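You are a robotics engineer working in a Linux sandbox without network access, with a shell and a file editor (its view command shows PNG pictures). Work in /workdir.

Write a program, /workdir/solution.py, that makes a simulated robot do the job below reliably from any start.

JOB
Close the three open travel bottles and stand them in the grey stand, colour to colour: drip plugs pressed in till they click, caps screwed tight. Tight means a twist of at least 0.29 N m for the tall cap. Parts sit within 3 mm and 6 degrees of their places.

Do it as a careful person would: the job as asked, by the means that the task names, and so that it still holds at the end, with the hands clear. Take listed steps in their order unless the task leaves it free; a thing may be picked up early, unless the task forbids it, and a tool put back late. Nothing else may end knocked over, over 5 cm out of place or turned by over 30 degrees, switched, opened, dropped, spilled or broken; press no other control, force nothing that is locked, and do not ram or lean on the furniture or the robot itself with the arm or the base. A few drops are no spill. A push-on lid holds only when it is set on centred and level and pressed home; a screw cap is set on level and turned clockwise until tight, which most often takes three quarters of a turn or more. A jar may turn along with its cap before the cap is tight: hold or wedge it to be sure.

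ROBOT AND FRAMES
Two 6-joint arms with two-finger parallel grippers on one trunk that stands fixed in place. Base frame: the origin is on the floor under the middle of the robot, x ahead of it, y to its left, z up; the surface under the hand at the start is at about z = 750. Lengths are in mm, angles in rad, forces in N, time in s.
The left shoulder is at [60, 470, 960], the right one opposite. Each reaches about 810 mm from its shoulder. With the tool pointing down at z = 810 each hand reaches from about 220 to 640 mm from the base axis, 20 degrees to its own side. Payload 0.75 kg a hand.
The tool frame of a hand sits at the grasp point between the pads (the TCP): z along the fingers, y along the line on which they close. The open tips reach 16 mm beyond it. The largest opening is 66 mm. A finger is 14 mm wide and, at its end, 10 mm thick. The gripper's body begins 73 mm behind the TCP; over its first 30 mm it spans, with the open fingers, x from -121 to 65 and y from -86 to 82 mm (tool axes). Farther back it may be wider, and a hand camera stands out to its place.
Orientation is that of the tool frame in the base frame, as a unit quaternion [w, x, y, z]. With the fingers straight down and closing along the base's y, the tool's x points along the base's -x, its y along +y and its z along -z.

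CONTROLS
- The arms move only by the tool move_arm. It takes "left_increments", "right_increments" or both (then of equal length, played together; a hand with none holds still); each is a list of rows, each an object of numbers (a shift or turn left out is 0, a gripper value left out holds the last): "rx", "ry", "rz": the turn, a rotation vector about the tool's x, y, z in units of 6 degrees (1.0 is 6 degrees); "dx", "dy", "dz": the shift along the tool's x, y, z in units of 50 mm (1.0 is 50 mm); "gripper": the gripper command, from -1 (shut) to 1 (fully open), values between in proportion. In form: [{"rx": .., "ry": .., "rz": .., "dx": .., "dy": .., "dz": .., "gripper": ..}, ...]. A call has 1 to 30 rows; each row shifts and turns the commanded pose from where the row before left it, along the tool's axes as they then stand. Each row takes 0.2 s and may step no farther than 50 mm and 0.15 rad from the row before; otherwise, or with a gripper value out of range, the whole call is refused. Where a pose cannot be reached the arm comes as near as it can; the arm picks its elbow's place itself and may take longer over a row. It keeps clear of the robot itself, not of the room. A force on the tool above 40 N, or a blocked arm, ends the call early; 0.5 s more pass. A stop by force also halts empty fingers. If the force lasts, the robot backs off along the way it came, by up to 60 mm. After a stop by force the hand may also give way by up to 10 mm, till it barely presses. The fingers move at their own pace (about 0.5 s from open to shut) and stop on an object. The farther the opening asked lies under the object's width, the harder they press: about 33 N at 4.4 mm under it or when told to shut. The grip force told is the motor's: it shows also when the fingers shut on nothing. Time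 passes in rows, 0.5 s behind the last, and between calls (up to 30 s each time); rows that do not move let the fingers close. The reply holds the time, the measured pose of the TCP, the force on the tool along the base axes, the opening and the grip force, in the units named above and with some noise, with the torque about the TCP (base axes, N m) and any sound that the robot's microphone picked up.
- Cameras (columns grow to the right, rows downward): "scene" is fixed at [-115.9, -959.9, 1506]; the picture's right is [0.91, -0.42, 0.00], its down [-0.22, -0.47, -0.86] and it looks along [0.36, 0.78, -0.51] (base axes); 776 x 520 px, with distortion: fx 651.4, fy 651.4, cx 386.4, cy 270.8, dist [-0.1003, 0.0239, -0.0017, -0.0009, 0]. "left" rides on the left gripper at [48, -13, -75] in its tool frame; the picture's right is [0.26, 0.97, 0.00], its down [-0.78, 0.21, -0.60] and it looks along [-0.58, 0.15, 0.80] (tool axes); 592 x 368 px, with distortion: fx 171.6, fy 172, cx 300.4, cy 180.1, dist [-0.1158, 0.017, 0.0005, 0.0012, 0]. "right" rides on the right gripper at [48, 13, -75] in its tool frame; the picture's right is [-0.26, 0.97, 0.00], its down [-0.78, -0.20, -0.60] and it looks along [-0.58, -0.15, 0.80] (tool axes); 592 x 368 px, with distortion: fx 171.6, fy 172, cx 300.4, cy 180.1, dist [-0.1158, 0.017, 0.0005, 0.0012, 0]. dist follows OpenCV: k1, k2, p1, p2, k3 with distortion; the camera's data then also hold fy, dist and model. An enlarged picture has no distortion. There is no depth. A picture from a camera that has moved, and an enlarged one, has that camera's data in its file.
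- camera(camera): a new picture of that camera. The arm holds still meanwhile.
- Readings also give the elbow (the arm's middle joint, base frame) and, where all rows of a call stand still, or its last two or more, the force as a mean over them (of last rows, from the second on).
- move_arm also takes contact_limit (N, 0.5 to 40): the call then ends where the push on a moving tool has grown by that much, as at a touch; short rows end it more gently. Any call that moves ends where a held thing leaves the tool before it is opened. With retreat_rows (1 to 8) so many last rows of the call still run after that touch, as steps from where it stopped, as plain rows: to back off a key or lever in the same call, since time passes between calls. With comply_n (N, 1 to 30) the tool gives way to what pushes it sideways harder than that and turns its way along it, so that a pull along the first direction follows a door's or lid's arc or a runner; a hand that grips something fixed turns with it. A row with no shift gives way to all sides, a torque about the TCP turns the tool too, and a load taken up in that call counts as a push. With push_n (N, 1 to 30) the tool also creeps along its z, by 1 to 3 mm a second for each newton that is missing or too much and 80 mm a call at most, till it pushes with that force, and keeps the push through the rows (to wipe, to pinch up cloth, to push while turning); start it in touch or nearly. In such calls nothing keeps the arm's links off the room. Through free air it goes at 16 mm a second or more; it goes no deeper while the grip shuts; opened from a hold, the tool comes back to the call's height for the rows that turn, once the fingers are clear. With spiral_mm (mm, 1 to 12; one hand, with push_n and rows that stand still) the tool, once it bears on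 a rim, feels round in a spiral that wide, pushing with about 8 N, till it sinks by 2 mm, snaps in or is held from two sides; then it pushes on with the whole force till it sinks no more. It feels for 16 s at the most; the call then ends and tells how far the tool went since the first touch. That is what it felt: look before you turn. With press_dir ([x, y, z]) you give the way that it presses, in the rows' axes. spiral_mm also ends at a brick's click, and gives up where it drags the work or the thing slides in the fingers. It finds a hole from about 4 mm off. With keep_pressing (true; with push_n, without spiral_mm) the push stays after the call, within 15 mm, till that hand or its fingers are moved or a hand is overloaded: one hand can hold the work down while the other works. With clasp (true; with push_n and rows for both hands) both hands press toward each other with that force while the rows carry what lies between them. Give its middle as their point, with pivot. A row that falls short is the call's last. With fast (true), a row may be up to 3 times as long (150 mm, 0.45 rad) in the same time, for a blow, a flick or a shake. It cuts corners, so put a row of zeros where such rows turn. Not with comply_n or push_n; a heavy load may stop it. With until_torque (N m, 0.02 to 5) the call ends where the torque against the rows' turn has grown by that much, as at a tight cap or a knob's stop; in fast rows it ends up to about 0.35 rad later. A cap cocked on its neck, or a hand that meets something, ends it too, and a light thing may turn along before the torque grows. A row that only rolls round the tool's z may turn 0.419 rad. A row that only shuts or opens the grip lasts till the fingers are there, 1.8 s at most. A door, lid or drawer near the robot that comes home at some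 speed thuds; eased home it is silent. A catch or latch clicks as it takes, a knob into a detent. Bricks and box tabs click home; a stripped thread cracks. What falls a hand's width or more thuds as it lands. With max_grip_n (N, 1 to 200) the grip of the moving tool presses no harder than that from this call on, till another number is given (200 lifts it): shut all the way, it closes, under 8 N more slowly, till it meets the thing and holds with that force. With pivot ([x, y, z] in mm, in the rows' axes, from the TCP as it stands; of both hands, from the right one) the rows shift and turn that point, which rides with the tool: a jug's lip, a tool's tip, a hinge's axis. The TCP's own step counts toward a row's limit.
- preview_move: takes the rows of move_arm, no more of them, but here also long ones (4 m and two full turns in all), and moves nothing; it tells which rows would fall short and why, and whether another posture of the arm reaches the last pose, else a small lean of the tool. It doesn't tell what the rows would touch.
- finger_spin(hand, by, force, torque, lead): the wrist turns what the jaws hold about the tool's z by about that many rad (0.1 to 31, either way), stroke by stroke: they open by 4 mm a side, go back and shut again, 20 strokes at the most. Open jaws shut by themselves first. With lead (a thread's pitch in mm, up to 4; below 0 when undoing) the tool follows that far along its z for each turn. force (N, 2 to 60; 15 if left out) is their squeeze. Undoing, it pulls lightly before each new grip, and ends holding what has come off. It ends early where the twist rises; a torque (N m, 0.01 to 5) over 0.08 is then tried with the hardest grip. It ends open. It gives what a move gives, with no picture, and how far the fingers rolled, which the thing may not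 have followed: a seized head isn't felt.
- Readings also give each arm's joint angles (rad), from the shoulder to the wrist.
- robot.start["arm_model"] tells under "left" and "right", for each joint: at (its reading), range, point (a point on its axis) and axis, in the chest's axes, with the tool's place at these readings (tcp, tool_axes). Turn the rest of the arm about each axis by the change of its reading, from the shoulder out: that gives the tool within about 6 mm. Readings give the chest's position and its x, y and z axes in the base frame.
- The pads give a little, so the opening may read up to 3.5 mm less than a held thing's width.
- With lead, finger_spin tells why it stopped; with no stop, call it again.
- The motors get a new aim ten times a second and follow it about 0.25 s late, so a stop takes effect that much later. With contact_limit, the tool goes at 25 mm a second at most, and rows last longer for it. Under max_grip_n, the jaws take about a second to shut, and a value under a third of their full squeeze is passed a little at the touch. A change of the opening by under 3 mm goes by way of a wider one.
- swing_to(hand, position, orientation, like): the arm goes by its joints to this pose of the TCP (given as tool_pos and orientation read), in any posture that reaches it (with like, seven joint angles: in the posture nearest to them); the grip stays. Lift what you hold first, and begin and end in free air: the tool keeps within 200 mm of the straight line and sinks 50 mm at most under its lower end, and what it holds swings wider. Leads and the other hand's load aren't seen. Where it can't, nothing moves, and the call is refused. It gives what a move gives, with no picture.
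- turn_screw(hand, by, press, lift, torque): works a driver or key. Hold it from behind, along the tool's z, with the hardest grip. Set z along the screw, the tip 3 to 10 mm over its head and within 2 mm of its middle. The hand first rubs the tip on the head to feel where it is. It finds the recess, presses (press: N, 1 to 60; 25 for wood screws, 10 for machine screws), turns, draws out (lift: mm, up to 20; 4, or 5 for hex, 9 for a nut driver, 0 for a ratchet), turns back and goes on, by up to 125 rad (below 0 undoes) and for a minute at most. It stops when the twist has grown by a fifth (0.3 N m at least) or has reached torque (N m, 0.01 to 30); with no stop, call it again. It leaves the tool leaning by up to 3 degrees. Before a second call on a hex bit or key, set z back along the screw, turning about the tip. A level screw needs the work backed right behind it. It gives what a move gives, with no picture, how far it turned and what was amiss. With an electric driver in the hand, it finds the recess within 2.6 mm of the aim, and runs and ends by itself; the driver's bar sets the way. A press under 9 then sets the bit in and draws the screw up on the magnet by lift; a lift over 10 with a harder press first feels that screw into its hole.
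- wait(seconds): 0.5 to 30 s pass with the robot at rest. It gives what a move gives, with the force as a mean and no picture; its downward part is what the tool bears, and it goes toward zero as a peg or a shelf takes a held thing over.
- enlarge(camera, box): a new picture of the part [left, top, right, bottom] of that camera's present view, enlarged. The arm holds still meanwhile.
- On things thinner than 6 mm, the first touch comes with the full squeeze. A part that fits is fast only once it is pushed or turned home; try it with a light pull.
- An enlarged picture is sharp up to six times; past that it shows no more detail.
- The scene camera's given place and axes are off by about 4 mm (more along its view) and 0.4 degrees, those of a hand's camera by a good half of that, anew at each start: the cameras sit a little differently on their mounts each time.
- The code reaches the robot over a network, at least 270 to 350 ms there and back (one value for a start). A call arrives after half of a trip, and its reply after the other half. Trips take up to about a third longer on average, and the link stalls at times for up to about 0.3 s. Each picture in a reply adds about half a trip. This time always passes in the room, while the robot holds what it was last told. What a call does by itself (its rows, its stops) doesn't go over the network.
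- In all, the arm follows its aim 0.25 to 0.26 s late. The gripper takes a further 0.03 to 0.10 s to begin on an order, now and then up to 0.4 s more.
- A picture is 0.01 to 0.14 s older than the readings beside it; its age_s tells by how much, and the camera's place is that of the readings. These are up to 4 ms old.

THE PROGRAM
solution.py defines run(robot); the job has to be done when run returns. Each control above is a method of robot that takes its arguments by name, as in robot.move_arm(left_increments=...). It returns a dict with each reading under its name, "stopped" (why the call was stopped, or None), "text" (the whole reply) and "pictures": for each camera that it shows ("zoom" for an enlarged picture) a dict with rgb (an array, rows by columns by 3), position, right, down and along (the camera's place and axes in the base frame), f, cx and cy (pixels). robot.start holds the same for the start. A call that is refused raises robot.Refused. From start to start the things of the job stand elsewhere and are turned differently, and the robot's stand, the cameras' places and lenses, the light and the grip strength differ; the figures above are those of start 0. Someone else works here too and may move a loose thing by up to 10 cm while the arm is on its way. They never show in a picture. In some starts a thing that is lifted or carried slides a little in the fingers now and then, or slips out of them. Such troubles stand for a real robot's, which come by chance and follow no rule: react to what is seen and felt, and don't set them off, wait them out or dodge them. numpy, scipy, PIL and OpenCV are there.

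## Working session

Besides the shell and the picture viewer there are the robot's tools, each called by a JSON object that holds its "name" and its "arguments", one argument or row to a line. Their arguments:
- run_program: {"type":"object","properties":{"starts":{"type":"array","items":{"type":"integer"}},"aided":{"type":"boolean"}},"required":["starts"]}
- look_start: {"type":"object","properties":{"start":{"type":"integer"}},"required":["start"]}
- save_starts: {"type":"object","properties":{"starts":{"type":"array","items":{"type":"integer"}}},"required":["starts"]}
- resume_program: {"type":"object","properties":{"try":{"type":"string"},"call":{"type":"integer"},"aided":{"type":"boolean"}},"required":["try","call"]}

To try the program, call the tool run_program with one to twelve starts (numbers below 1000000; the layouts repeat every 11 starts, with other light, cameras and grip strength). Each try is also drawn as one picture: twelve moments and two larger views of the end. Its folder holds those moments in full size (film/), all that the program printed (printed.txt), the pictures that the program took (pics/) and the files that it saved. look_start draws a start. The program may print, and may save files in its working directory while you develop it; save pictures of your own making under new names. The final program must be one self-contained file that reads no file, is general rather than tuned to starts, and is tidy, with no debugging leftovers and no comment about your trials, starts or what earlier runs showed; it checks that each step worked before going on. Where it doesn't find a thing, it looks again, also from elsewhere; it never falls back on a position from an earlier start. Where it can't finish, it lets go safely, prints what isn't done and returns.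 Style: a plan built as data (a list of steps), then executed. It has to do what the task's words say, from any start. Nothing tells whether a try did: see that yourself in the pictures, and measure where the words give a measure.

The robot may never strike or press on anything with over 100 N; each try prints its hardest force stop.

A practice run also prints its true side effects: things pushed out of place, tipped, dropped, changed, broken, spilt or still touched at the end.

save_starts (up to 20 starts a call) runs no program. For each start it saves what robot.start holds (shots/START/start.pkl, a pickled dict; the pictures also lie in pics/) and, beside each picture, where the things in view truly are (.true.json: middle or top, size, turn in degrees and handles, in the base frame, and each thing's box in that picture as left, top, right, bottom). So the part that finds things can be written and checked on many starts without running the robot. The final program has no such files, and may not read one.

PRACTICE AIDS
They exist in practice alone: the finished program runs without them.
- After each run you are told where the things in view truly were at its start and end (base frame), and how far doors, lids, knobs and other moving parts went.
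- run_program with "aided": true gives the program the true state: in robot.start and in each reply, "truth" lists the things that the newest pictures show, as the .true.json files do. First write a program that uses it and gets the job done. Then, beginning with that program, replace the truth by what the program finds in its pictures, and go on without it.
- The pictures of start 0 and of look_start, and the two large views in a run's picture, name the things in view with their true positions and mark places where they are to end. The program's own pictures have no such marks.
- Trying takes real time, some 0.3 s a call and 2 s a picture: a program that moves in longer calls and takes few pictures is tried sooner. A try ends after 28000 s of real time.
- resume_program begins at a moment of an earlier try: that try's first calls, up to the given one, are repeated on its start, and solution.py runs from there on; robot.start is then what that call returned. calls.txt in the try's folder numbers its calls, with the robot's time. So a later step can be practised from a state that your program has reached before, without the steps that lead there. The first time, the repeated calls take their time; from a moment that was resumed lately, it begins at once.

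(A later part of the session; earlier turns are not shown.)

View /workdir/runs/013_start5/film.png

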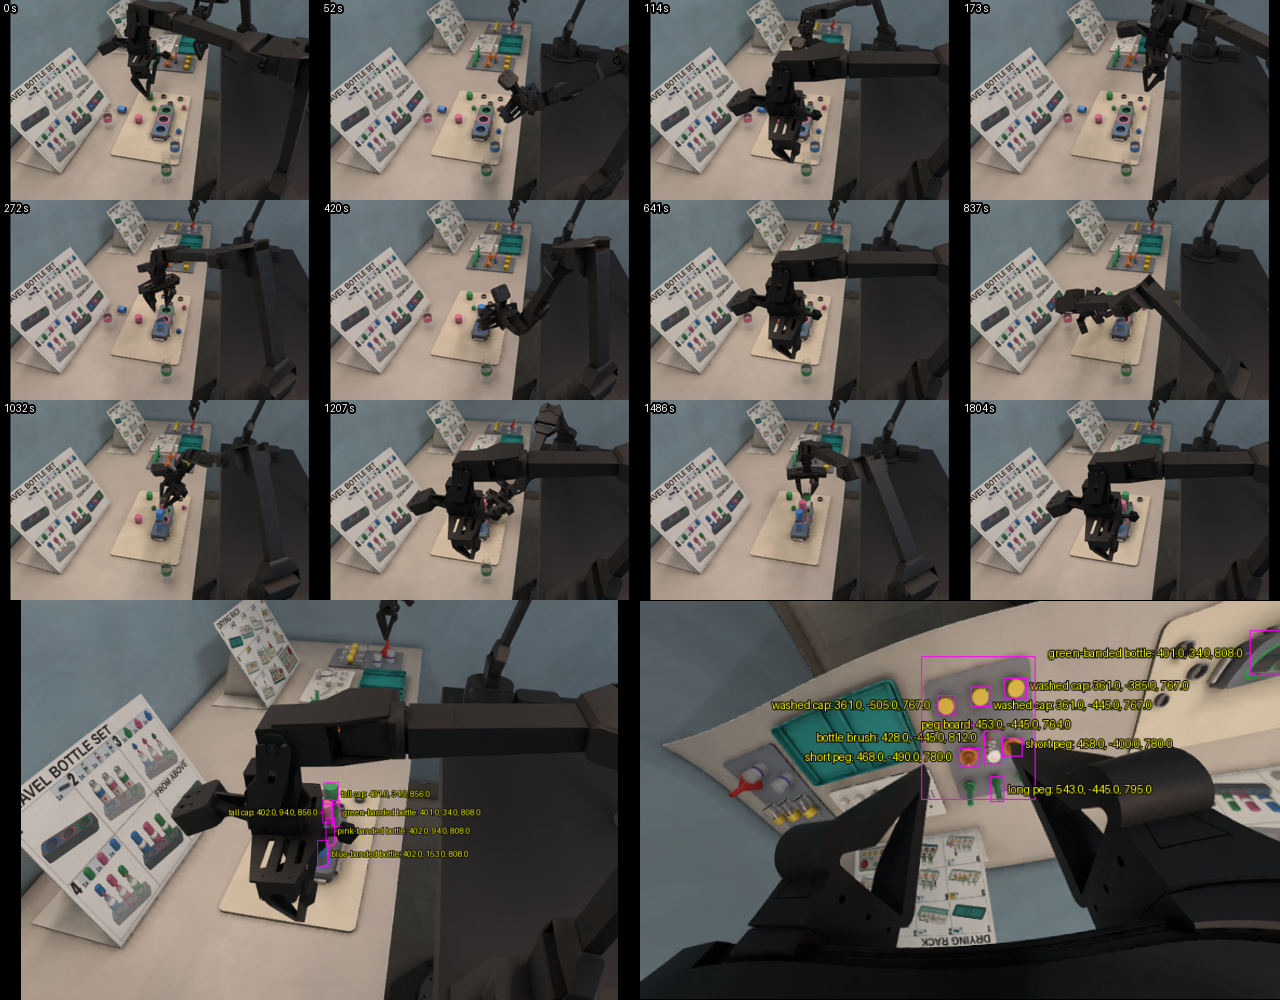

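```bash
cd /workdir/runs/013_start1; ls; cat printed.txt | tail -30; grep -v " go " debug.txt | cut -c1-200 | head -220
```

```text
calls.txt
debug.txt
film
film.png
log.pkl
pics
printed.txt
solution.py
All three bottles are closed and stand in their holes.
[0 0] STEP find the stand
[3 4] STEP tie the left hand and its camera to the stand
[31 68] left n 9 zero [ -1.4   7.8  -0.6  11.7 -14.6  44.8] mount [-0.2  2.1 -0.9] err [0.5 0.3 0.3 0.2 0.4 0.8 1.3 0.3 0.3]
[31 68] STEP tie the right hand and its camera to the stand
[63 145] right n 10 zero [ -0.4  -1.1   1.2  37.7 -13.9   7.2] mount [ 0.6  1.3 -2.6] err [0.2 0.2 0.2 0.1 0.2 0.2 0.2 0.2 0.2 0.2]
[63 145] STEP find the bottles, plugs and caps
[63 145] SEARCH all
[73 159]   rec [565.4 -64.4 804. ] 0.14 n=3 the blue bottle at [569.8 -84.9 796.2] tilt 0.1 az 129 | err [ 174.2 -232.5    0.2] tilt 0 yaw 174
[76 159]   rec [392.8 144.3 804. ] 0.92 n=3 the blue bottle at [393.5 146.8 795.9] tilt 0.4 az 51 | err [-0.3  0.5 -0.1] tilt 0 yaw 174
[79 159]   rec [580.3 -49.3 765. ] 0.91 n=3 the blue cap at [585.6 -47.5 765.3] tilt 0.4 az -115 | err [ 0.3 -0.2 -0.7] tilt 0 yaw -98
[82 159]   rec [ 441.6 -353.4  765. ] 0.96 n=3 the blue plug at [ 445.7 -356.7  757.4] tilt 117.4 az -84 | err [ 0.  -1.4 -1.6] tilt 117 yaw -141
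[84 159]   rec [ 315.2 -297.4  804. ] 0.19 n=2 the pink bottle at [ 310.3 -299.2  802.3] tilt 0.2 az 179 | err [-124.9  -42.8    0.3] tilt 0 yaw -65
[87 159]   rec [ 434.9 -254.4  804. ] 1.00 n=3 the pink bottle at [ 434.5 -255.6  802.1] tilt 0.2 az 15 | err [-0.4 -0.2  0.1] tilt 0 yaw -65
[89 159]   rec [ 312.2 -297.4  765. ] 0.97 n=2 the pink cap at [ 311.3 -296.   772.5] tilt 0.5 az -128 | err [0.1 0.4 0.5] tilt 0 yaw 130
[92 159]   rec [454.2 -38.3 765. ] 0.93 n=3 the pink plug at [454.9 -36.6 764.9] tilt 0.9 az -133 | err [ 0.7  0.7 -2.1] tilt 0 yaw 66
[95 159]   rec [447.4  66.7 804. ] 0.09 n=3 the green bottle at [441.9  65.2 801.2] tilt 0.0 az -108 | err [-99.5 229.6  -0.8] tilt 0 yaw -29
[98 159]   rec [ 548.2 -163.6  804. ] 0.98 n=3 the green bottle at [ 543.5 -163.6  801.1] tilt 0.3 az 54 | err [ 0.3 -0.  -0.9] tilt 0 yaw -29
[101 159]   rec [450.4  69.7 765. ] 0.98 n=3 the green cap at [452.1  70.8 768.3] tilt 0.6 az -111 | err [ 1.7  2.1 -3.7] tilt 0 yaw -22
[104 159]   rec [ 326.  -147.3  765. ] 0.97 n=3 the green plug at [ 327.  -148.3  765.5] tilt 0.1 az -82 | err [-0.  -0.  -1.5] tilt 0 yaw -41
[104 159]    found the blue bottle at [393.5 146.8 796. ] tilt 0.0 az 0 | err [-0.3  0.5  0. ] tilt 0 yaw 174
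[104 159]    found the pink bottle at [ 434.5 -255.6  802. ] tilt 0.0 az 0 | err [-0.4 -0.2  0. ] tilt 0 yaw -65
[104 159]    found the green bottle at [ 543.5 -163.6  801.1] tilt 0.3 az 54 | err [ 0.3 -0.  -0.9] tilt 0 yaw -29
[104 159]    found the blue plug at [ 445.7 -356.7  759. ] tilt 117.4 az -84 | err [ 0.  -1.4 -0. ] tilt 117 yaw -141
[104 159]    found the pink plug at [454.9 -36.6 767.5] tilt 0.0 az 0 | err [0.7 0.7 0.5] tilt 0 yaw 66
[104 159]    found the green plug at [ 327.  -148.3  767.5] tilt 0.0 az 0 | err [-0.  -0.   0.5] tilt 0 yaw -41
[104 159]    found the blue cap at [585.6 -47.5 766.4] tilt 0.0 az 0 | err [ 0.3 -0.2  0.4] tilt 0 yaw -98
[104 159]    found the pink cap at [ 311.3 -296.   772.5] tilt 0.5 az -128 | err [0.1 0.4 0.5] tilt 0 yaw 130
[104 159]    found the green cap at [452.1  70.8 772.4] tilt 0.0 az 0 | err [1.7 2.1 0.4] tilt 0 yaw -22
[104 159] STEP stand the green bottle in its hole
[107 159] PLAN toward_seat the green bottle right g15 lean 15 hd 29 c 0.0+0.0 to [ 395.2 -166.7  762. ] g15 sweep 0 []
[111 203]   fit r 1.00 d [-0.2  0.1  0.9] the green bottle at [ 543.2 -163.5  802. ] tilt 0.5 az 21 | err [0.1 0.1 0. ] tilt 0 yaw -29
[113 206]   fit r 1.00 d [ 0.  -0.2  0.1] the green bottle at [ 543.3 -163.7  802.1] tilt 0.6 az 21 | err [ 0.1 -0.1  0.1] tilt 0 yaw -29
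[116 211]     shut r 33.9 33.1
[119 216]   load 1.00/1 dfoot [-0.2 -0.2 -0. ] dtilt 0.3 w 33.9 the green bottle at [ 394.5 -167.2  847.4] tilt 0.8 az 62 | err [ 0.3 -0.4  0.4] tilt 0 yaw -14
[120 216]   seat [ 395.5 -166.7  762. ] stand [ 395.  -106.7] 90.4
[125 224]    line_up -> rise 23.1 F [0.  0.5 0.8] off [ 0.3 -0.1]
[128 228]    sink -> rise 16.3 F [-4.8 -3.5 12.1] off [1.7 1. ]
[132 232]   load 0.98/1 dfoot [ 1.9  0.  -0.6] dtilt 1.8 w 33.9 the green bottle at [ 393.1 -168.1  849.9] tilt 2.4 az 49 | err [-0.4 -0.4  0.9] tilt 2 yaw -14
[133 232]   seat [ 395.3 -166.6  762. ] stand [ 394.9 -106.6] 90.5
[143 248]    line_up -> rise 22.5 F [ 0.9 -0.1  2. ] off [ 0.5 -0.2]
[149 256]    sink -> rise 0.5 F [-1.7 -1.7  7.5] off [0.7 0.6]
[153 261]   fit r 1.00 d [-0.4 -0.3  0.2] the green bottle at [ 395.5 -166.2  808.6] tilt 0.3 az 27 | err [ 0.2 -0.6  0.6] tilt 0 yaw -14
[153 261] STEP press the green drip plug in till it clicks
[156 261] PLAN toward_seat the green plug right g0 lean 0 hd 15 c 0.0+0.7 to [ 395.5 -166.2  846. ] g0 sweep 0 []
[160 273]   fit r 1.00 d [0.1 0.2 0.3] the green plug at [ 327.1 -148.1  767.8] tilt 0.1 az 50 | err [-0.   0.   0.8] tilt 0 yaw -41
[162 275]   fit r 1.00 d [ 0.   0.1 -0.2] the green plug at [ 327.2 -148.   767.6] tilt 0.1 az 153 | err [-0.   0.1  0.6] tilt 0 yaw -41
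[165 279]     shut r 11.6 32.7
[169 286]   load 0.85/1 dfoot [-0.5  0.  -0.8] dtilt 0.2 w 11.6 the green plug at [ 412.  -156.   893.6] tilt 0.2 az -122 | err [ 0.8  0.4 -0.4] tilt 0 yaw -11
[170 286]   fit r 1.00 d [ 0.5  0.5 -0. ] the green bottle at [ 395.8 -166.1  808. ] tilt 0.3 az 14 | err [ 0.5 -0.5 -0. ] tilt 0 yaw -14
[170 286]   seat [ 395.8 -166.1  846. ] stand [ 394.9 -106.6] 90.5
[185 309]    line_up -> rise 11.5 F [-1.1 -0.1  0.8] off [-0.1  0.2]
[189 314]    >> snap 
[189 314]    sink -> rise -0.0 F [-0.8 -0.2 13.6] off [2.5 1.3]
[189 314]    press -> rise -0.0 F [-0.8 -0.2 13.6] off 
[193 319]   fit r 1.00 d [-2.1 -1.9  1.8] the green plug at [ 396.  -166.8  859.2] tilt 1.0 az -154 | err [-0.3 -0.2  1.2] tilt 0 yaw -11
[193 319] STEP set the green cap on its bottle
[196 319] PLAN toward_seat the green cap right g30 lean 30 hd 60 c 0.0+0.2 to [ 395.8 -166.1  843. ] g30 sweep 0 []
[199 328]   fit r 0.96 d [-1.4 -1.9 -0.4] the green cap at [450.7  69.  772. ] tilt 0.3 az -133 | err [0.2 0.1 0. ] tilt 0 yaw -22
[202 332]   fit r 0.96 d [-0.1  0.1 -0.2] the green cap at [450.6  69.  771.8] tilt 0.2 az -150 | err [ 0.2  0.2 -0.2] tilt 0 yaw -22
[205 337]     shut r 27.6 33.2
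[208 342]   load 1.00/1 dfoot [-0.2 -0.  -0.3] dtilt 0.0 w 27.6 the green cap at [ 403.1 -152.1  902. ] tilt 0.2 az 83 | err [ 0.9  0.4 -0. ] tilt 0 yaw -22
[209 342]   fit r 0.84 d [ 0.9 -0.3  0.1] the green plug at [ 396.7 -166.4  857.6] tilt 0.0 az -165 | err [ 0.4  0.1 -0.4] tilt 0 yaw -11
[209 342]   seat [ 396.7 -166.4  843. ] stand [ 394.9 -106.6] 90.5
[214 350]    line_up -> rise 15.2 F [0.1 1.3 1.7] off [-0.5 -0. ]
[219 357]    sink -> rise -0.1 F [-3.5 -3.3 13. ] off [1.6 1.8]
[223 361]   fit r 1.00 d [-1.9 -0.7  0.7] the green cap at [ 396.2 -165.5  860. ] tilt 0.2 az -92 | err [-0.1  0.1 -0. ] tilt 0 yaw -22
[223 361] STEP screw the green cap tight
[226 361] PLAN screwing the green bottle left g74 lean 74 hd -45 c 0.2+0.5 to [ 396.2 -165.5  843.6] g20 sweep 90 []
[233 381]   fit l 1.00 d [ 1.1 -0.7 -0.3] the green bottle at [ 396.9 -166.8  807.6] tilt 0.1 az 26 | err [ 0.6 -1.2 -0.4] tilt 0 yaw -14
[235 384]   fit l 0.97 d [-0.9 -0.9  1.6] the green bottle at [ 396.  -167.7  809.2] tilt 0.2 az -175 | err [-0.3 -2.2  1.2] tilt 0 yaw -14
[238 388]     shut l 34.2 32.9
[241 397]   fit r 0.96 d [-0.7 -1.9  0.5] the green cap at [ 395.5 -167.4  860.5] tilt 0.5 az -7 | err [0.2 0.1 0.5] tilt 0 yaw -22
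[243 399]   fit r 0.98 d [ 0.1 -0.1 -0.5] the green cap at [ 395.6 -167.6  860. ] tilt 0.4 az 17 | err [ 0.3 -0.   0. ] tilt 0 yaw -22
[246 404]     shut r 27.6 32.4
[256 420]     shut r 27.7 32.7
[267 436]     shut r 27.6 33.3
[277 451]     shut r 27.3 33.2
[287 466]     shut r 27.7 32.6
[294 476]    screw -> 450
[301 488]   fit r 0.99 d [-0.6 -1.6 -1.7] the green cap at [ 395.1 -169.2  856.3] tilt 0.8 az 4 | err [-0.3 -0.6  0.3] tilt 0 yaw -105
[301 488] STEP stand the pink bottle in its hole
[304 488] PLAN toward_seat the pink bottle right g0 lean 0 hd 30 c 0.0+0.0 to [ 394.9 -106.6  762. ] g0 sweep 0 []
[313 515]   fit r 1.00 d [ 0.6 -0.   0.2] the pink bottle at [ 435.1 -255.6  802.2] tilt 0.4 az 15 | err [ 0.1 -0.4  0.2] tilt 0 yaw -65
[315 518]   fit r 1.00 d [-0.  -0.1  0.2] the pink bottle at [ 435.1 -255.7  802.4] tilt 0.5 az 15 | err [ 0.1 -0.5  0.4] tilt 0 yaw -65
[318 523]     shut r 34.0 32.8
[323 532]   load 1.00/1 dfoot [ 0.2 -0.3  0.1] dtilt 0.3 w 34.0 the pink bottle at [ 394.5 -106.4  851.2] tilt 0.4 az -179 | err [-0.3  0.1  0.2] tilt 1 yaw -35
[324 532]   seat [ 394.4 -107.9  762. ] stand [ 394.4 -107.9] 90.3
[329 540]    line_up -> rise 22.7 F [-0.6 -2.   0.6] off [-0.2 -0.2]
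[332 544]    sink -> rise 16.2 F [-2.6 -3.2  9. ] off [0.8 0.4]
[336 549]   load 1.00/1 dfoot [-0.1 -0.1  0. ] dtilt 0.0 w 34.0 the pink bottle at [ 395.5 -104.8  850. ] tilt 0.5 az -166 | err [1.2 1.1 1. ] tilt 1 yaw -35
[337 549]   seat [ 394.7 -108.   762. ] stand [ 394.7 -108. ] 90.3
[352 571]    line_up -> rise 21.5 F [-0.3 -0.8  0.8] off [-0.8 -1. ]
[358 579]    sink -> rise 0.2 F [-0.4 -1.6 10.4] off [-0.3 -0.5]
[362 584]   fit r 0.95 d [-0.6  0.1 -0.4] the pink bottle at [ 393.9 -108.3  807.8] tilt 0.4 az 20 | err [ 0.2  0.7 -0.2] tilt 0 yaw -35
[362 584] STEP press the pink drip plug in till it clicks
[365 584] PLAN toward_seat the pink plug right g15 lean 15 hd 30 c 0.0+0.6 to [ 393.9 -108.3  846. ] g15 sweep 0 []
[368 593]   fit r 1.00 d [-0.5 -0.8 -0.5] the pink plug at [454.4 -37.4 767. ] tilt 0.5 az -153 | err [ 0.1  1.3 -0. ] tilt 0 yaw 66
[370 595]   fit r 1.00 d [-0.2 -0.   0.1] the pink plug at [454.2 -37.4 767.1] tilt 0.4 az -153 | err [-0.1  1.2  0.1] tilt 0 yaw 66
[373 600]     shut r 11.7 33.7
[376 604]   load 0.79/7 dfoot [ 0.1 -1.  -0.3] dtilt 3.2 w 11.7 the pink plug at [ 407.7 -102.   891.4] tilt 3.7 az -133 | err [0.  0.9 0.4] tilt 9 yaw 77
[377 604]   fit r 0.95 d [-0.9 -0.1 -0. ] the pink bottle at [ 393.8 -108.1  808. ] tilt 0.4 az 9 | err [ 0.1  0.9 -0. ] tilt 0 yaw -35
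[377 604]   seat [ 393.8 -108.1  846. ] stand [ 394.7 -108. ] 90.3
[387 621]    line_up -> rise 10.8 F [1.2 0.4 2.2] off [ 0.4 -0.3]
[390 625]    sink -> rise 3.0 F [ 0.4 -1.   6.1] off [2.  2.3]
[391 626]    >> snap 
[391 626]    press -> rise 1.3 F [-1.  -1.6 10.5] off 
[395 630]   fit r 1.00 d [-1.3 -2.9  0.7] the pink plug at [ 393.5 -109.3  859.5] tilt 0.2 az -81 | err [-1.2  0.7  1.5] tilt 0 yaw 77
[395 630] STEP set the pink cap on its bottle
[398 630] PLAN toward_seat the pink cap right g0 lean 1 hd 52 c 0.0+0.0 to [ 393.8 -108.1  843. ] g0 sweep 0 []
[402 641]   fit r 0.86 d [ 0.1 -0.6  0.5] the pink cap at [ 311.3 -296.6  773.1] tilt 0.3 az -127 | err [0.6 0.8 1.1] tilt 0 yaw 130
[404 644]   fit r 0.93 d [ 0.2  0.1 -0.3] the pink cap at [ 311.5 -296.6  772.8] tilt 0.1 az -129 | err [0.8 0.9 0.8] tilt 0 yaw 130
[407 649]     shut r 27.5 33.1
[411 656]   load 0.96/1 dfoot [ 0.5 -0.2  0.1] dtilt 0.3 w 27.5 the pink cap at [419.4 -92.3 902. ] tilt 0.4 az 121 | err [0.8 1.6 0. ] tilt 1 yaw 160
[412 656]   fit r 0.98 d [ 0.7 -0.4  0.1] the pink plug at [ 394.6 -108.5  857.6] tilt 0.1 az -38 | err [-0.1  1.5 -0.4] tilt 0 yaw 77
[412 656]   seat [ 394.6 -108.5  843. ] stand [ 394.7 -108. ] 90.3
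[417 665]    line_up -> rise 15.0 F [ 0.2 -0.5  1.4] off [-0.2  0.4]
[422 671]    sink -> rise 0.1 F [-0.3  0.7 14.8] off [1.2 1.5]
[426 676]   fit r 0.90 d [-0.4  0.1  0.2] the pink cap at [ 395.2 -107.1  859.7] tilt 0.2 az -82 | err [ 0.5  0.9 -0.3] tilt 0 yaw 160
[426 676] STEP screw the pink cap tight
[429 676] PLAN screwing the pink bottle left g74 lean 74 hd -60 c 0.0+0.3 to [ 395.2 -107.1  843.3] g10 sweep 60 []
[434 691]   fit l 0.97 d [ 1.6  1.1 -0.5] the pink bottle at [ 395.4 -107.1  807.5] tilt 0.1 az 13 | err [ 0.7  0.9 -0.5] tilt 0 yaw -35
[436 694]   fit l 0.97 d [-0.1  0.3 -0.1] the pink bottle at [ 395.3 -106.8  807.4] tilt 0.0 az -77 | err [ 0.7  1.2 -0.6] tilt 0 yaw -35
[439 698]     shut l 33.9 33.1
[441 704]   fit r 0.91 d [ 0.4 -1.7  0.7] the pink cap at [ 395.6 -108.7  860.5] tilt 0.4 az -56 | err [0.9 1.3 0.5] tilt 0 yaw 160
[443 707]   fit r 0.90 d [-0.  -0.  -0.1] the pink cap at [ 395.5 -108.7  860.3] tilt 0.5 az -74 | err [0.8 1.2 0.3] tilt 0 yaw 160
[446 712]     shut r 27.4 32.7
[455 725]     shut r 27.4 32.8
[464 739]     shut r 27.5 33.2
[472 751]     shut r 27.5 32.1
[481 764]     shut r 27.5 33.1
[490 778]     shut r 27.6 32.7
[499 791]     shut r 27.3 32.8
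[508 804]     shut r 27.6 33.4
[513 811]    screw -> 465
[520 822]   fit r 0.91 d [-0.2 -0.8 -1.7] the pink cap at [ 395.3 -109.5  856.7] tilt 0.5 az -35 | err [0.6 0.4 0.7] tilt 0 yaw 61
[520 822] STEP stand the blue bottle in its hole
[523 822] PLAN toward_seat the blue bottle left g15 lean 15 hd -45 c 0.0+0.3 to [394.4 -48.  762. ] g15 sweep 0 []
[530 842]   fit l 1.00 d [ 0.8 -0.9  0.3] the blue bottle at [394.4 145.9 796.3] tilt 0.4 az -5 | err [0.  0.9 0.3] tilt 0 yaw 174
[532 845]   fit l 1.00 d [ 0.2  0.3 -0.2] the blue bottle at [394.6 146.2 796.1] tilt 0.4 az -11 | err [0.3 1.2 0.1] tilt 0 yaw 174
[535 850]     shut l 33.8 32.5
[538 856]   load 0.96/1 dfoot [-1.2  0.1 -0.2] dtilt 0.2 w 33.8 the blue bottle at [394.2 -47.  849. ] tilt 0.3 az 58 | err [-0.2  2.   1. ] tilt 0 yaw 159
[539 856]   seat [394.5 -48.3 762. ] stand [ 394.9 -108.3] 90.4
[549 871]    line_up -> rise 22.2 F [ 2.  -1.6  1.6] off [0.6 0.2]
[555 878]    sink -> rise 0.6 F [-1.4  1.2  7.4] off [ 1.  -1.2]
[559 884]   fit l 1.00 d [ 0.2  0.3 -0.4] the blue bottle at [395.5 -49.1 808.2] tilt 0.3 az -5 | err [-0.   1.2  0.2] tilt 0 yaw 159
[559 884] STEP press the blue drip plug in till it clicks
[562 884] PLAN toward_seat the blue plug right g81f lean 36 hd 96 c 0.5+1.0 to [395.5 -49.1 846. ] g81 sweep 0 []
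[566 902]   fit r 1.00 d [-0.2  0.4 -0.6] the blue plug at [ 445.4 -356.3  758.4] tilt 117.0 az -85 | err [-0.1  0.6 -0.6] tilt 117 yaw -141
[568 904]   fit r 0.99 d [-0.1  0.2  0. ] the blue plug at [ 445.3 -356.2  758.4] tilt 116.9 az -85 | err [-0.2  0.8 -0.6] tilt 117 yaw -141
[571 909]     shut r 11.9 32.8
[576 920]   load 0.90/1 dfoot [-2.  -0.1 -0. ] dtilt 1.1 w 11.8 the blue plug at [395.8 -49.1 887.6] tilt 0.9 az 124 | err [ 0.3  2.2 -1.4] tilt 2 yaw -176
[577 920]   fit r 0.52 d [ 0.6 -0.5  0. ] the blue bottle at [395.2 -48.8 808. ] tilt 0.0 az -35 | err [-0.4  1.5  0. ] tilt 0 yaw 159
[577 920]   seat [395.2 -48.8 846. ] stand [ 394.9 -108.3] 90.4
[582 929]    line_up -> rise 10.1 F [-2.3 -6.4  2.3] off [0.1 0.2]
[586 934]    sink -> rise 0.1 F [-1.7 -5.7  5.5] off [ 0.9 -0.1]
[587 936]    >> snap 
[587 936]    press -> rise -1.0 F [ 0.2  1.9 10.6] off 
[591 940]   fit r 0.90 d [-1.3  0.7  0.3] the blue plug at [394.6 -48.9 856.8] tilt 0.1 az 50 | err [ 0.   1.3 -1.2] tilt 0 yaw -176
[591 940] STEP set the blue cap on its bottle
[594 940] PLAN toward_seat the blue cap right g30 lean 30 hd 45 c 0.2+0.1 to [395.2 -48.8 843. ] g30 sweep 0 []
[599 955]   fit r 0.97 d [-0.5  0.2 -0.7] the blue cap at [585.1 -47.3 765.7] tilt 0.2 az -108 | err [-0.4  1.8 -0.3] tilt 0 yaw -98
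[601 958]   fit r 0.95 d [ 0.1 -0.1  0.2] the blue cap at [585.2 -47.3 765.9] tilt 0.2 az -98 | err [-0.3  1.7 -0.1] tilt 0 yaw -98
[604 962]     shut r 27.4 32.6
[607 968]   load 1.00/1 dfoot [-0.6  0.   0.1] dtilt 0.1 w 27.4 the blue cap at [404.4 -34.6 900.8] tilt 0.2 az 111 | err [-0.1  1.6 -0.2] tilt 0 yaw -68
[608 968]   fit r 0.86 d [-0.7 -0.8  0.1] the blue plug at [394.4 -49.6 857.6] tilt 0.2 az -117 | err [-0.1  0.7 -0.4] tilt 0 yaw -176
[608 968]   seat [394.4 -49.6 843. ] stand [ 394.9 -108.3] 90.4
[618 984]    line_up -> rise 15.6 F [0.5 0.  2. ] off [-0.  -0.1]
[623 990]    sink -> rise -0.0 F [ 0.4 -1.7  8.5] off [2.2 1.7]
[627 994]   fit r 0.99 d [-1.3  0.   0.5] the blue cap at [395.2 -48.  859.8] tilt 0.3 az -63 | err [-0.3  1.2 -0.2] tilt 0 yaw -67
[627 994] STEP screw the blue cap tight
[630 994] PLAN screwing the blue bottle left g74 lean 74 hd -60 c 0.0+0.3 to [395.2 -48.  843.4] g10 sweep 60 []
[635 1010]   fit l 0.99 d [ 1.   0.5 -0.6] the blue bottle at [396.2 -48.3 807.4] tilt 0.1 az 29 | err [ 0.7  1.  -0.6] tilt 0 yaw 159
[637 1013]   fit l 0.96 d [0.1 0.3 0.3] the blue bottle at [396.3 -48.  807.6] tilt 0.1 az 162 | err [ 0.8  1.2 -0.4] tilt 0 yaw 159
[640 1017]     shut l 33.3 33.3
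[642 1023]   fit r 0.94 d [ 1.2 -0.9  0.9] the blue cap at [396.4 -48.9 860.7] tilt 0.8 az -3 | err [-0.1  1.3  0.7] tilt 0 yaw -66
[644 1026]   fit r 0.88 d [ 0.1 -0.3 -0.5] the blue cap at [396.5 -49.2 860.3] tilt 0.8 az -6 | err [-0.   1.1  0.3] tilt 0 yaw -66
[647 1031]     shut r 28.0 33.5
[655 1043]     shut r 27.6 33.1
[663 1054]     shut r 27.6 33.3
[671 1066]     shut r 27.7 33.6
[679 1078]     shut r 27.7 32.7
[688 1092]     shut r 27.6 33.0
[696 1104]     shut r 27.7 32.8
[704 1116]     shut r 27.4 33.5
[707 1119]    screw -> 450
[714 1129]   fit r 0.90 d [-0.5 -1.  -1.8] the blue cap at [396.1 -50.2 856.5] tilt 0.5 az -30 | err [-0.5  1.1  0.5] tilt 0 yaw -155
[720 1146] PRINT All three bottles are closed and stand in their holes.
```

```bash
cd /workdir/runs/013_start0; grep -v " go " debug.txt | grep -v "shut\|  rec \|found" | cut -c1-190 | awk '/STEP set the green cap/{f=1} /STEP screw the green cap/{f=0} f' | head -120
```

```text
[194 323] STEP set the green cap on its bottle
[197 323] PLAN toward_seat the green cap right g60f lean 30 hd 88 c 0.7+0.2 to [349.  -64.3 843. ] g60 sweep 0 []
[201 339]   fit r 0.02 NONE the green cap at [ 320.9 -259.   763.6] tilt 90.3 az -92 | err [59.1 47.  -0.4] tilt 90 yaw -111
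[201 339] PRINT Setback while trying to set the green cap on its bottle: the green cap is not where it was
[204 348] SEARCH [('cap', 'green')]
[216 372]   fit r 1.00 d [-1.4  0.6  0.1] the green cap at [ 262.6 -306.3  764.7] tilt 91.1 az 159 | err [ 0.8 -0.4  0.7] tilt 90 yaw -111
[219 372] PLAN toward_seat the green cap right g60 lean 31 hd -21 c 0.3+0.3 to [349.  -64.3 843. ] g60 sweep 0 []
[227 388] PLAN toward_seat the green cap right g45f lean 46 hd -21 c 1.0+0.2 to [349.  -64.3 843. ] g45 sweep 0 []
[237 404] PLAN toward_seat the green cap right g75 lean 22 hd -63 c 0.3+0.0 to [349.  -64.3 843. ] g75 sweep 0 []
[240 415]   fit r 1.00 d [ 0.6 -0.3 -0.1] the green cap at [ 263.2 -306.6  764.5] tilt 89.8 az 159 | err [ 1.3 -0.6  0.5] tilt 90 yaw -111
[242 417]   fit r 1.00 d [-0.4  0.3  0.1] the green cap at [ 262.8 -306.3  764.6] tilt 89.3 az 159 | err [ 1.  -0.4  0.6] tilt 90 yaw -111
[257 444]   load 0.94/1 dfoot [ 0.8 -0.4  1.4] dtilt 0.9 w 27.3 the green cap at [ 263.2 -313.4  794.5] tilt 89.4 az 158 | err [ 1.4 -0.5  0.5] tilt 89 yaw -112
[263 452]   fit r 0.32 NONE the green cap at [ 262.6 -308.5  766.3] tilt 89.2 az 158 | err [ 7.7 14.5  2.3] tilt 90 yaw -110
[263 452] PRINT Setback while freeing the hands: the green cap is not where it was
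[266 462] SEARCH [('cap', 'green')]
[277 484]   fit r 0.98 d [-1.3  0.5  0.1] the green cap at [ 255.4 -322.5  764.5] tilt 91.2 az 160 | err [0.5 0.4 0.5] tilt 90 yaw -110
[280 484] PLAN toward_seat the green cap right g60 lean 31 hd -20 c 0.7+0.6 to [349.  -64.3 843. ] g60 sweep 0 []
[289 502] PLAN toward_seat the green cap right g75f lean 22 hd -62 c 0.4+0.4 to [349.  -64.3 843. ] g75 sweep 0 []
[292 510]   fit r 1.00 d [ 1.3 -1.1 -0.8] the green cap at [ 256.6 -323.6  763.8] tilt 89.6 az 160 | err [ 1.7 -0.7 -0.2] tilt 90 yaw -110
[295 514]   fit r 0.90 d [-0.1 -0.   0.3] the green cap at [ 256.6 -323.7  764. ] tilt 89.6 az 160 | err [ 1.7 -0.7  0. ] tilt 90 yaw -110
[303 530]   load 1.00/1 dfoot [0.3 0.1 0.3] dtilt 0.5 w 26.8 the green cap at [363.4 -72.7 898.6] tilt 0.3 az -117 | err [ 1.6  0.2 -0.4] tilt 0 yaw -17
[304 530]   fit r 0.92 d [ 1.2 -0.8  0. ] the green plug at [350.2 -65.  857.5] tilt 0.1 az -107 | err [ 1.4 -0.1 -0.5] tilt 0 yaw -154
[304 530]   seat [350.2 -65.  843. ] stand [348.8  -4.9] 90.0
[309 539]    line_up -> rise 15.5 F [-0.1 -2.9  0.8] off [0.2 0.4]
[314 546]    sink -> rise 0.1 F [-3.4 -6.2 10.8] off [-0.1  0.6]
[318 550]   fit r 1.00 d [0.8 0.3 0.4] the green cap at [350.8 -64.1 859.9] tilt 0.2 az 174 | err [ 2.  -0.2 -0.1] tilt 0 yaw -17
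```

```bash
cd /workdir/runs/013_start5; grep -v " go " debug.txt | grep -v "  rec \|found" | cut -c1-190 | awk '/STEP press the blue drip/{f=1} /STEP screw the blue cap/{f=0} f' | head -150
```

```text
[151 271] STEP press the blue drip plug in till it clicks
[154 271] PLAN toward_seat the blue plug left g0 lean 0 hd -15 c 0.0+0.6 to [390.6 154.3 846. ] g0 sweep 0 []
[158 284]   fit l 1.00 d [ 0.2  0.7 -0. ] the blue plug at [320.7 138.4 767.5] tilt 0.0 az -88 | err [-0.  -0.4  0.5] tilt 0 yaw -94
[160 287]   fit l 0.99 d [-0.1 -0.1 -0.1] the blue plug at [320.6 138.3 767.4] tilt 0.1 az -171 | err [-0.1 -0.5  0.4] tilt 0 yaw -94
[163 292]     shut l 11.5 33.0
[167 299]   load 0.90/1 dfoot [-0.7  0.6 -0.4] dtilt 0.3 w 11.5 the blue plug at [406.1 147.1 891.3] tilt 0.1 az 153 | err [-0.2 -0.1 -0.7] tilt 0 yaw -124
[168 299]   fit l 0.87 d [ 0.5 -0.7 -0.1] the blue bottle at [390.2 154.5 807.9] tilt 0.2 az -7 | err [-0.5 -0.7 -0.1] tilt 0 yaw -156
[168 299]   seat [390.2 154.5 846. ] stand [386.6  95.2] 87.0
[173 308]    line_up -> rise 10.8 F [ 1.1 -0.1  1.5] off [0.1 0.6]
[177 313]    >> snap 
[177 313]    sink -> rise -0.3 F [-0.4  1.4 10. ] off [ 1.5 -1.4]
[177 313]    press -> rise -0.3 F [-0.4  1.4 10. ] off 
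[181 318]   fit l 1.00 d [-1.4  1.5  1.6] the blue plug at [390.1 154.7 858.9] tilt 0.2 az 137 | err [-0.6  0.5  0.9] tilt 0 yaw -123
[181 318] STEP set the blue cap on its bottle
[184 318] PLAN toward_seat the blue cap left g135 lean 44 hd -6 c 0.4+1.1 to [479.7 235.9 770.5] g135 sweep 0 []
[187 336]   fit l 0.97 d [ 0.1  0.1 -0.4] the blue cap at [579.1  36.1 762.5] tilt 89.7 az -5 | err [-0.6  0.1 -1.5] tilt 89 yaw 88
[189 338]   fit l 0.96 d [ 0.1 -0.  -0.1] the blue cap at [579.2  36.  762.4] tilt 89.6 az -5 | err [-0.5  0.  -1.6] tilt 89 yaw 88
[192 344]     shut l 27.8 33.5
[197 357]   load 0.94/1 dfoot [-0.8  0.8 -0.3] dtilt 0.4 w 27.7 the blue cap at [466.  232.  812.7] tilt 90.3 az -164 | err [ 1.1 -0.2 -1.3] tilt 90 yaw -72
[203 367]   fit l 1.00 d [ 2.7  0.7 -0.3] the blue cap at [466.7 233.2 769.2] tilt 90.4 az -164 | err [ 0.8 -1.  -0.8] tilt 90 yaw -72
[203 367] PLAN toward_seat the blue cap left g75 lean 15 hd 16 c 0.3+0.0 to [390.2 154.5 843. ] g75 sweep 0 []
[205 372]   fit l 1.00 d [-0.1 -0.2  1. ] the blue cap at [466.6 233.1 770.2] tilt 89.6 az -165 | err [ 0.7 -1.1  0.2] tilt 90 yaw -72
[207 375]   fit l 1.00 d [-0.2  0.9 -0.2] the blue cap at [466.4 234.  770. ] tilt 89.7 az -165 | err [ 0.4 -0.2 -0. ] tilt 90 yaw -72
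[210 380]     shut l 27.3 32.7
[217 395]   load 0.94/1 dfoot [-0.2  0.5  0.6] dtilt 1.0 w 27.3 the blue cap at [391.1 155.1 902.8] tilt 1.3 az 127 | err [ 0.4  0.1 -2.2] tilt 1 yaw 94
[218 395]   fit l 0.69 d [-4.7  4.5 -0.1] the blue plug at [385.5 159.  857.4] tilt 0.4 az 142 | err [-5.5  4.6 -0.6] tilt 0 yaw -123
[218 395]   seat [385.5 159.  843. ] stand [386.6  95.2] 87.0
[223 404]    line_up -> rise 14.4 F [-1.1  1.6  2.1] off [-0.3  0.3]
[225 407]    sink -> rise 11.6 F [-2.1  2.2  5.4] off [ 1.7 -2.1]
[229 412]   load 0.93/1 dfoot [-0.1  0.1  0. ] dtilt 1.0 w 27.3 the blue cap at [389.9 153.7 901.4] tilt 0.6 az 110 | err [ 0.2  0.6 -1.6] tilt 1 yaw 94
[230 412]   fit l 0.60 d [-4.2  3.4 -0.2] the blue plug at [386.  157.9 857.3] tilt 0.3 az 170 | err [-4.9  3.6 -0.7] tilt 0 yaw -123
[230 412]   seat [386.  157.9 843. ] stand [386.6  95.2] 87.0
[235 421]    line_up -> rise 16.1 F [-1.1  1.7  2.1] off [0.4 0. ]
[237 424]    sink -> rise 11.7 F [-1.3  2.6  6.8] off [ 1.8 -1. ]
[241 429]   load 0.93/1 dfoot [0.1 0.  0. ] dtilt 0.7 w 27.3 the blue cap at [389.9 154.5 901. ] tilt 1.1 az 109 | err [ 0.2  0.3 -2. ] tilt 1 yaw 94
[242 429]   fit l 0.56 d [-5.6  4.7 -0.2] the blue plug at [384.6 159.2 857.3] tilt 0.3 az 138 | err [-6.3  4.8 -0.7] tilt 0 yaw -123
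[242 429]   seat [384.6 159.2 843. ] stand [386.6  95.2] 87.0
[257 454]    line_up -> rise 15.8 F [-2.3  0.5  1.6] off [-0.6 -1.1]
[259 457]    sink -> rise 11.5 F [-0.4  0.3  6.1] off [ 2.  -1.8]
[263 462]   load 0.91/1 dfoot [-0.  0. -0.] dtilt 0.0 w 27.3 the blue cap at [391.1 154.3 901.9] tilt 1.1 az 123 | err [-0.6  0.2 -2.1] tilt 1 yaw 94
[264 462]   fit l 0.73 d [-3.4  2.8 -0.2] the blue plug at [386.8 157.3 857.3] tilt 0.2 az 17 | err [-3.1  2.  -0.7] tilt 0 yaw -123
[264 462]   seat [386.8 157.3 843. ] stand [386.6  95.2] 87.0
[274 479]    line_up -> rise 15.7 F [-2.8  0.8  2.3] off [-0.  -0.5]
[276 482]    sink -> rise 11.7 F [-1.6  2.6  5.6] off [ 1.9 -2. ]
[280 487]   load 0.93/1 dfoot [-0. -0. -0.] dtilt 0.1 w 27.3 the blue cap at [391.3 155.4 901.2] tilt 1.0 az 134 | err [ 0.6  0.3 -1.8] tilt 0 yaw 94
[281 487]   fit l 0.60 d [-5.6  5.1 -0.1] the blue plug at [384.6 159.5 857.4] tilt 0.4 az 138 | err [-5.3  4.1 -0.6] tilt 0 yaw -123
[281 487]   seat [384.6 159.5 843. ] stand [386.6  95.2] 87.0
[296 513]    line_up -> rise 25.1 F [-0.2  0.9 13.3] off [ 3.7 -3.2]
[297 514]    sink -> rise 24.8 F [-1.5  2.  16.6] off [ 4.2 -3.7]
[301 519]   load 0.96/1 dfoot [-0.1  0.  -0.1] dtilt 0.7 w 27.3 the blue cap at [387.4 157.1 890.2] tilt 1.6 az -61 | err [ 0.6 -0.2 -1.8] tilt 1 yaw 93
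[302 519]   fit l 0.57 d [-5.2  4.3 -0.2] the blue plug at [385.  158.8 857.3] tilt 0.3 az -73 | err [-4.9  3.4 -0.7] tilt 0 yaw -122
[302 519]   seat [385.  158.8 843. ] stand [386.6  95.2] 87.0
[307 528]    line_up -> rise 14.5 F [-2.   1.3  1.8] off [-0.5 -0. ]
[309 531]    sink -> rise 11.5 F [-2.2  2.6  7.2] off [ 2.3 -1.4]
[313 536]   load 0.96/1 dfoot [ 0. -0.  0.] dtilt 0.7 w 27.3 the blue cap at [389.3 154.7 897.6] tilt 0.4 az 142 | err [ 0.6  0.6 -1.4] tilt 0 yaw 93
[314 536]   fit l 0.52 d [-6.   5.1 -0.1] the blue plug at [384.2 159.5 857.4] tilt 0.4 az -177 | err [-5.8  4.1 -0.6] tilt 0 yaw -122
[314 536]   seat [384.2 159.5 843. ] stand [386.6  95.2] 87.0
[324 553]    line_up -> rise 15.0 F [-2.   1.1  2.4] off [ 0.2 -0.2]
[326 556]    sink -> rise 11.4 F [-1.8  2.4  5.9] off [ 2.5 -2.1]
[330 561]   load 0.94/1 dfoot [ 0. -0. -0.] dtilt 0.2 w 27.3 the blue cap at [390.5 156.1 901.5] tilt 1.2 az 156 | err [-0.2  1.  -1.5] tilt 1 yaw 93
[331 561]   fit l 0.65 d [-5.7  5.5 -0.1] the blue plug at [384.5 160.  857.4] tilt 0.4 az 131 | err [-5.5  4.5 -0.6] tilt 0 yaw -122
[331 561]   seat [384.5 160.  843. ] stand [386.6  95.2] 87.0
[346 585]    line_up -> rise 15.1 F [-2.2  0.8  1.8] off [ 0.  -0.4]
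[348 588]    sink -> rise 11.6 F [-0.6  1.4  4.2] off [ 2.9 -1.6]
[352 593]   load 0.94/1 dfoot [-0.2  0.   0.1] dtilt 0.6 w 27.3 the blue cap at [390.2 153.9 901.5] tilt 1.0 az 162 | err [ 0.5  0.8 -1.5] tilt 1 yaw 93
[353 593]   fit l 0.58 d [-5.9  5.3 -0.2] the blue plug at [384.3 159.8 857.3] tilt 0.4 az 133 | err [-5.7  4.3 -0.7] tilt 0 yaw -122
[353 593]   seat [384.3 159.8 843. ] stand [386.6  95.2] 87.0
[358 602]    line_up -> rise 15.6 F [-1.8  1.   4.3] off [0.3 0.1]
[360 605]    sink -> rise 11.6 F [-2.2  1.7  5.1] off [ 2.1 -0.8]
[362 609] PRINT Setback while trying to set the blue cap on its bottle: the blue cap keeps catching on the rim
[370 624]   load 0.95/1 dfoot [ 0.  -0.  -0.3] dtilt 0.4 w 27.3 the blue cap at [467.5 232.2 810.8] tilt 89.5 az -164 | err [ 0.6 -1.  -0.2] tilt 90 yaw -72
[376 634]   fit l 1.00 d [ 1.1 -0.  -0.1] the blue cap at [467.7 233.  769.7] tilt 88.8 az -165 | err [ 0.8 -1.2 -0.3] tilt 89 yaw -71
[377 641] PRINT Setback while trying to set the blue cap on its bottle: the blue plug is not home
[382 644] PLAN toward_seat the blue plug left g15 lean 15 hd -45 c 0.4+0.6 to [390.2 154.5 846. ] g15 sweep 0 []
[385 653]   fit l 0.94 d [ 5.3 -4.6  0.5] the blue plug at [389.6 155.2 857.8] tilt 0.2 az 8 | err [-0.1  0.  -0.2] tilt 0 yaw -122
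[388 658]   fit l 1.00 d [-1.1  0.8  1.2] the blue plug at [388.5 156.  859. ] tilt 0.2 az -11 | err [-1.2  0.8  1. ] tilt 0 yaw -122
[391 663]     shut l 11.6 33.1
[394 667]   load 0.81/1 dfoot [-0.9  0.3  0.2] dtilt 1.1 w 11.6 the blue plug at [406.6 147.  890.5] tilt 0.7 az 134 | err [-0.8  0.7  1.5] tilt 0 yaw -122
[395 667]   fit l 0.16 NONE the blue bottle at [389.7 155.2 808. ] tilt 0.0 az 0 | err [-19.   8. -32.] tilt 0 yaw -154
[395 667] PRINT Setback while trying to set the blue cap on its bottle: the blue bottle is not where it was
[399 673]   load 0.85/1 dfoot [-0.1 -0.   0. ] dtilt 0.9 w 11.6 the blue plug at [385.6 161.4 890. ] tilt 1.9 az 150 | err [-1.5  1.   1. ] tilt 1 yaw -122
[405 683]   fit l 0.12 NONE the blue plug at [397.5 146.  874.7] tilt 3.3 az 126 | err [ 8.3 -8.7 16.7] tilt 0 yaw -119
[405 683] PRINT Setback while freeing the hands: the blue plug is not where it was
[408 691] SEARCH [('bottle', 'blue')]
[420 700] SEARCH [('plug', 'blue')]
[432 725]   fit l 1.00 d [-0.2  1.3  1.5] the blue plug at [389.3 154.8 859.1] tilt 0.2 az 100 | err [-0.4 -0.4  1.1] tilt 0 yaw -119
[434 728]   fit l 1.00 d [-0.2  0.4  0.1] the blue plug at [389.1 155.2 859.3] tilt 0.4 az -6 | err [-0.6  0.   1.3] tilt 0 yaw -119
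[437 733]     shut l 11.7 33.4
[443 742]    press -> rise -1.6 F [-1.2  0.4 20.4] off 
[447 746]   fit l 1.00 d [ 2.2 -2.1  2.5] the blue plug at [389.6 154.5 858.4] tilt 0.3 az 3 | err [-0.1 -0.7  0.4] tilt 0 yaw -119
[450 746] PLAN toward_seat the blue cap left g75f lean 14 hd 15 c 0.1+0.3 to [389.7 153.8 843. ] g75 sweep 0 []
[454 758]   fit l 1.00 d [-0.8  0.4 -0.8] the blue cap at [467.  233.4 768.9] tilt 88.7 az -165 | err [ 0.  -0.8 -1.1] tilt 89 yaw -71
[456 760]   fit l 0.98 d [ 0.2  0.5 -0. ] the blue cap at [467.2 233.9 768.9] tilt 88.6 az -165 | err [ 0.2 -0.3 -1.1] tilt 89 yaw -71
[459 766]     shut l 26.9 33.0
[464 776]   load 1.00/1 dfoot [-1.   0.5 -0.4] dtilt 0.1 w 26.9 the blue cap at [374.1 146.8 898.9] tilt 0.9 az -43 | err [ 1.8  0.8 -0.1] tilt 1 yaw -13
[465 776]   fit l 0.97 d [1.9 1.5 0. ] the blue plug at [391.6 155.3 857.5] tilt 0.1 az 83 | err [ 1.9  0.2 -0.5] tilt 0 yaw -119
[465 776]   seat [391.6 155.3 843. ] stand [386.6  95.2] 87.0
[475 793]    line_up -> rise 15.0 F [-1.5  0.   2.3] off [0.5 0.1]
[477 795]    sink -> rise 12.1 F [-5.4  2.5  8.2] off [ 0.1 -0.7]
[481 801]   load 0.98/1 dfoot [0. 0. 0.] dtilt 0.0 w 26.9 the blue cap at [376.2 145.2 900.9] tilt 0.5 az 138 | err [ 2.   0.3 -0.1] tilt 1 yaw -12
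[482 801]   fit l 0.96 d [2.5 1.4 0. ] the blue plug at [392.2 155.2 857.5] tilt 0.1 az 82 | err [ 2.5  1.1 -0.5] tilt 0 yaw -119
[482 801]   seat [392.2 155.2 843. ] stand [386.6  95.2] 87.0
[492 817]    line_up -> rise 14.8 F [-3.5  1.6  2.2] off [0.  0.2]
[494 820]    sink -> rise 12.3 F [-4.1  2.3  7.6] off [-0.3 -0.6]
[498 825]   load 1.00/1 dfoot [ 0.  0. -0.] dtilt 0.0 w 26.9 the blue cap at [375.8 145.8 901.1] tilt 0.2 az 84 | err [ 1.5  1.  -0.9] tilt 1 yaw -12
[499 825]   fit l 0.93 d [2.1 1.4 0. ] the blue plug at [391.8 155.2 857.5] tilt 0.1 az 77 | err [ 2.1  1.1 -0.5] tilt 0 yaw -119
[499 825]   seat [391.8 155.2 843. ] stand [386.6  95.2] 87.0
[514 850]    line_up -> rise 15.2 F [-1.5  0.7  1.7] off [ 0.4 -0.3]
[519 857]    sink -> rise 0.0 F [-4.   1.6  9.6] off [0.1 0.9]
[523 861]   fit l 1.00 d [0.7 0.6 0.1] the blue cap at [392.6 156.7 859.5] tilt 0.9 az 46 | err [ 0.8  0.7 -0.5] tilt 0 yaw -12
```

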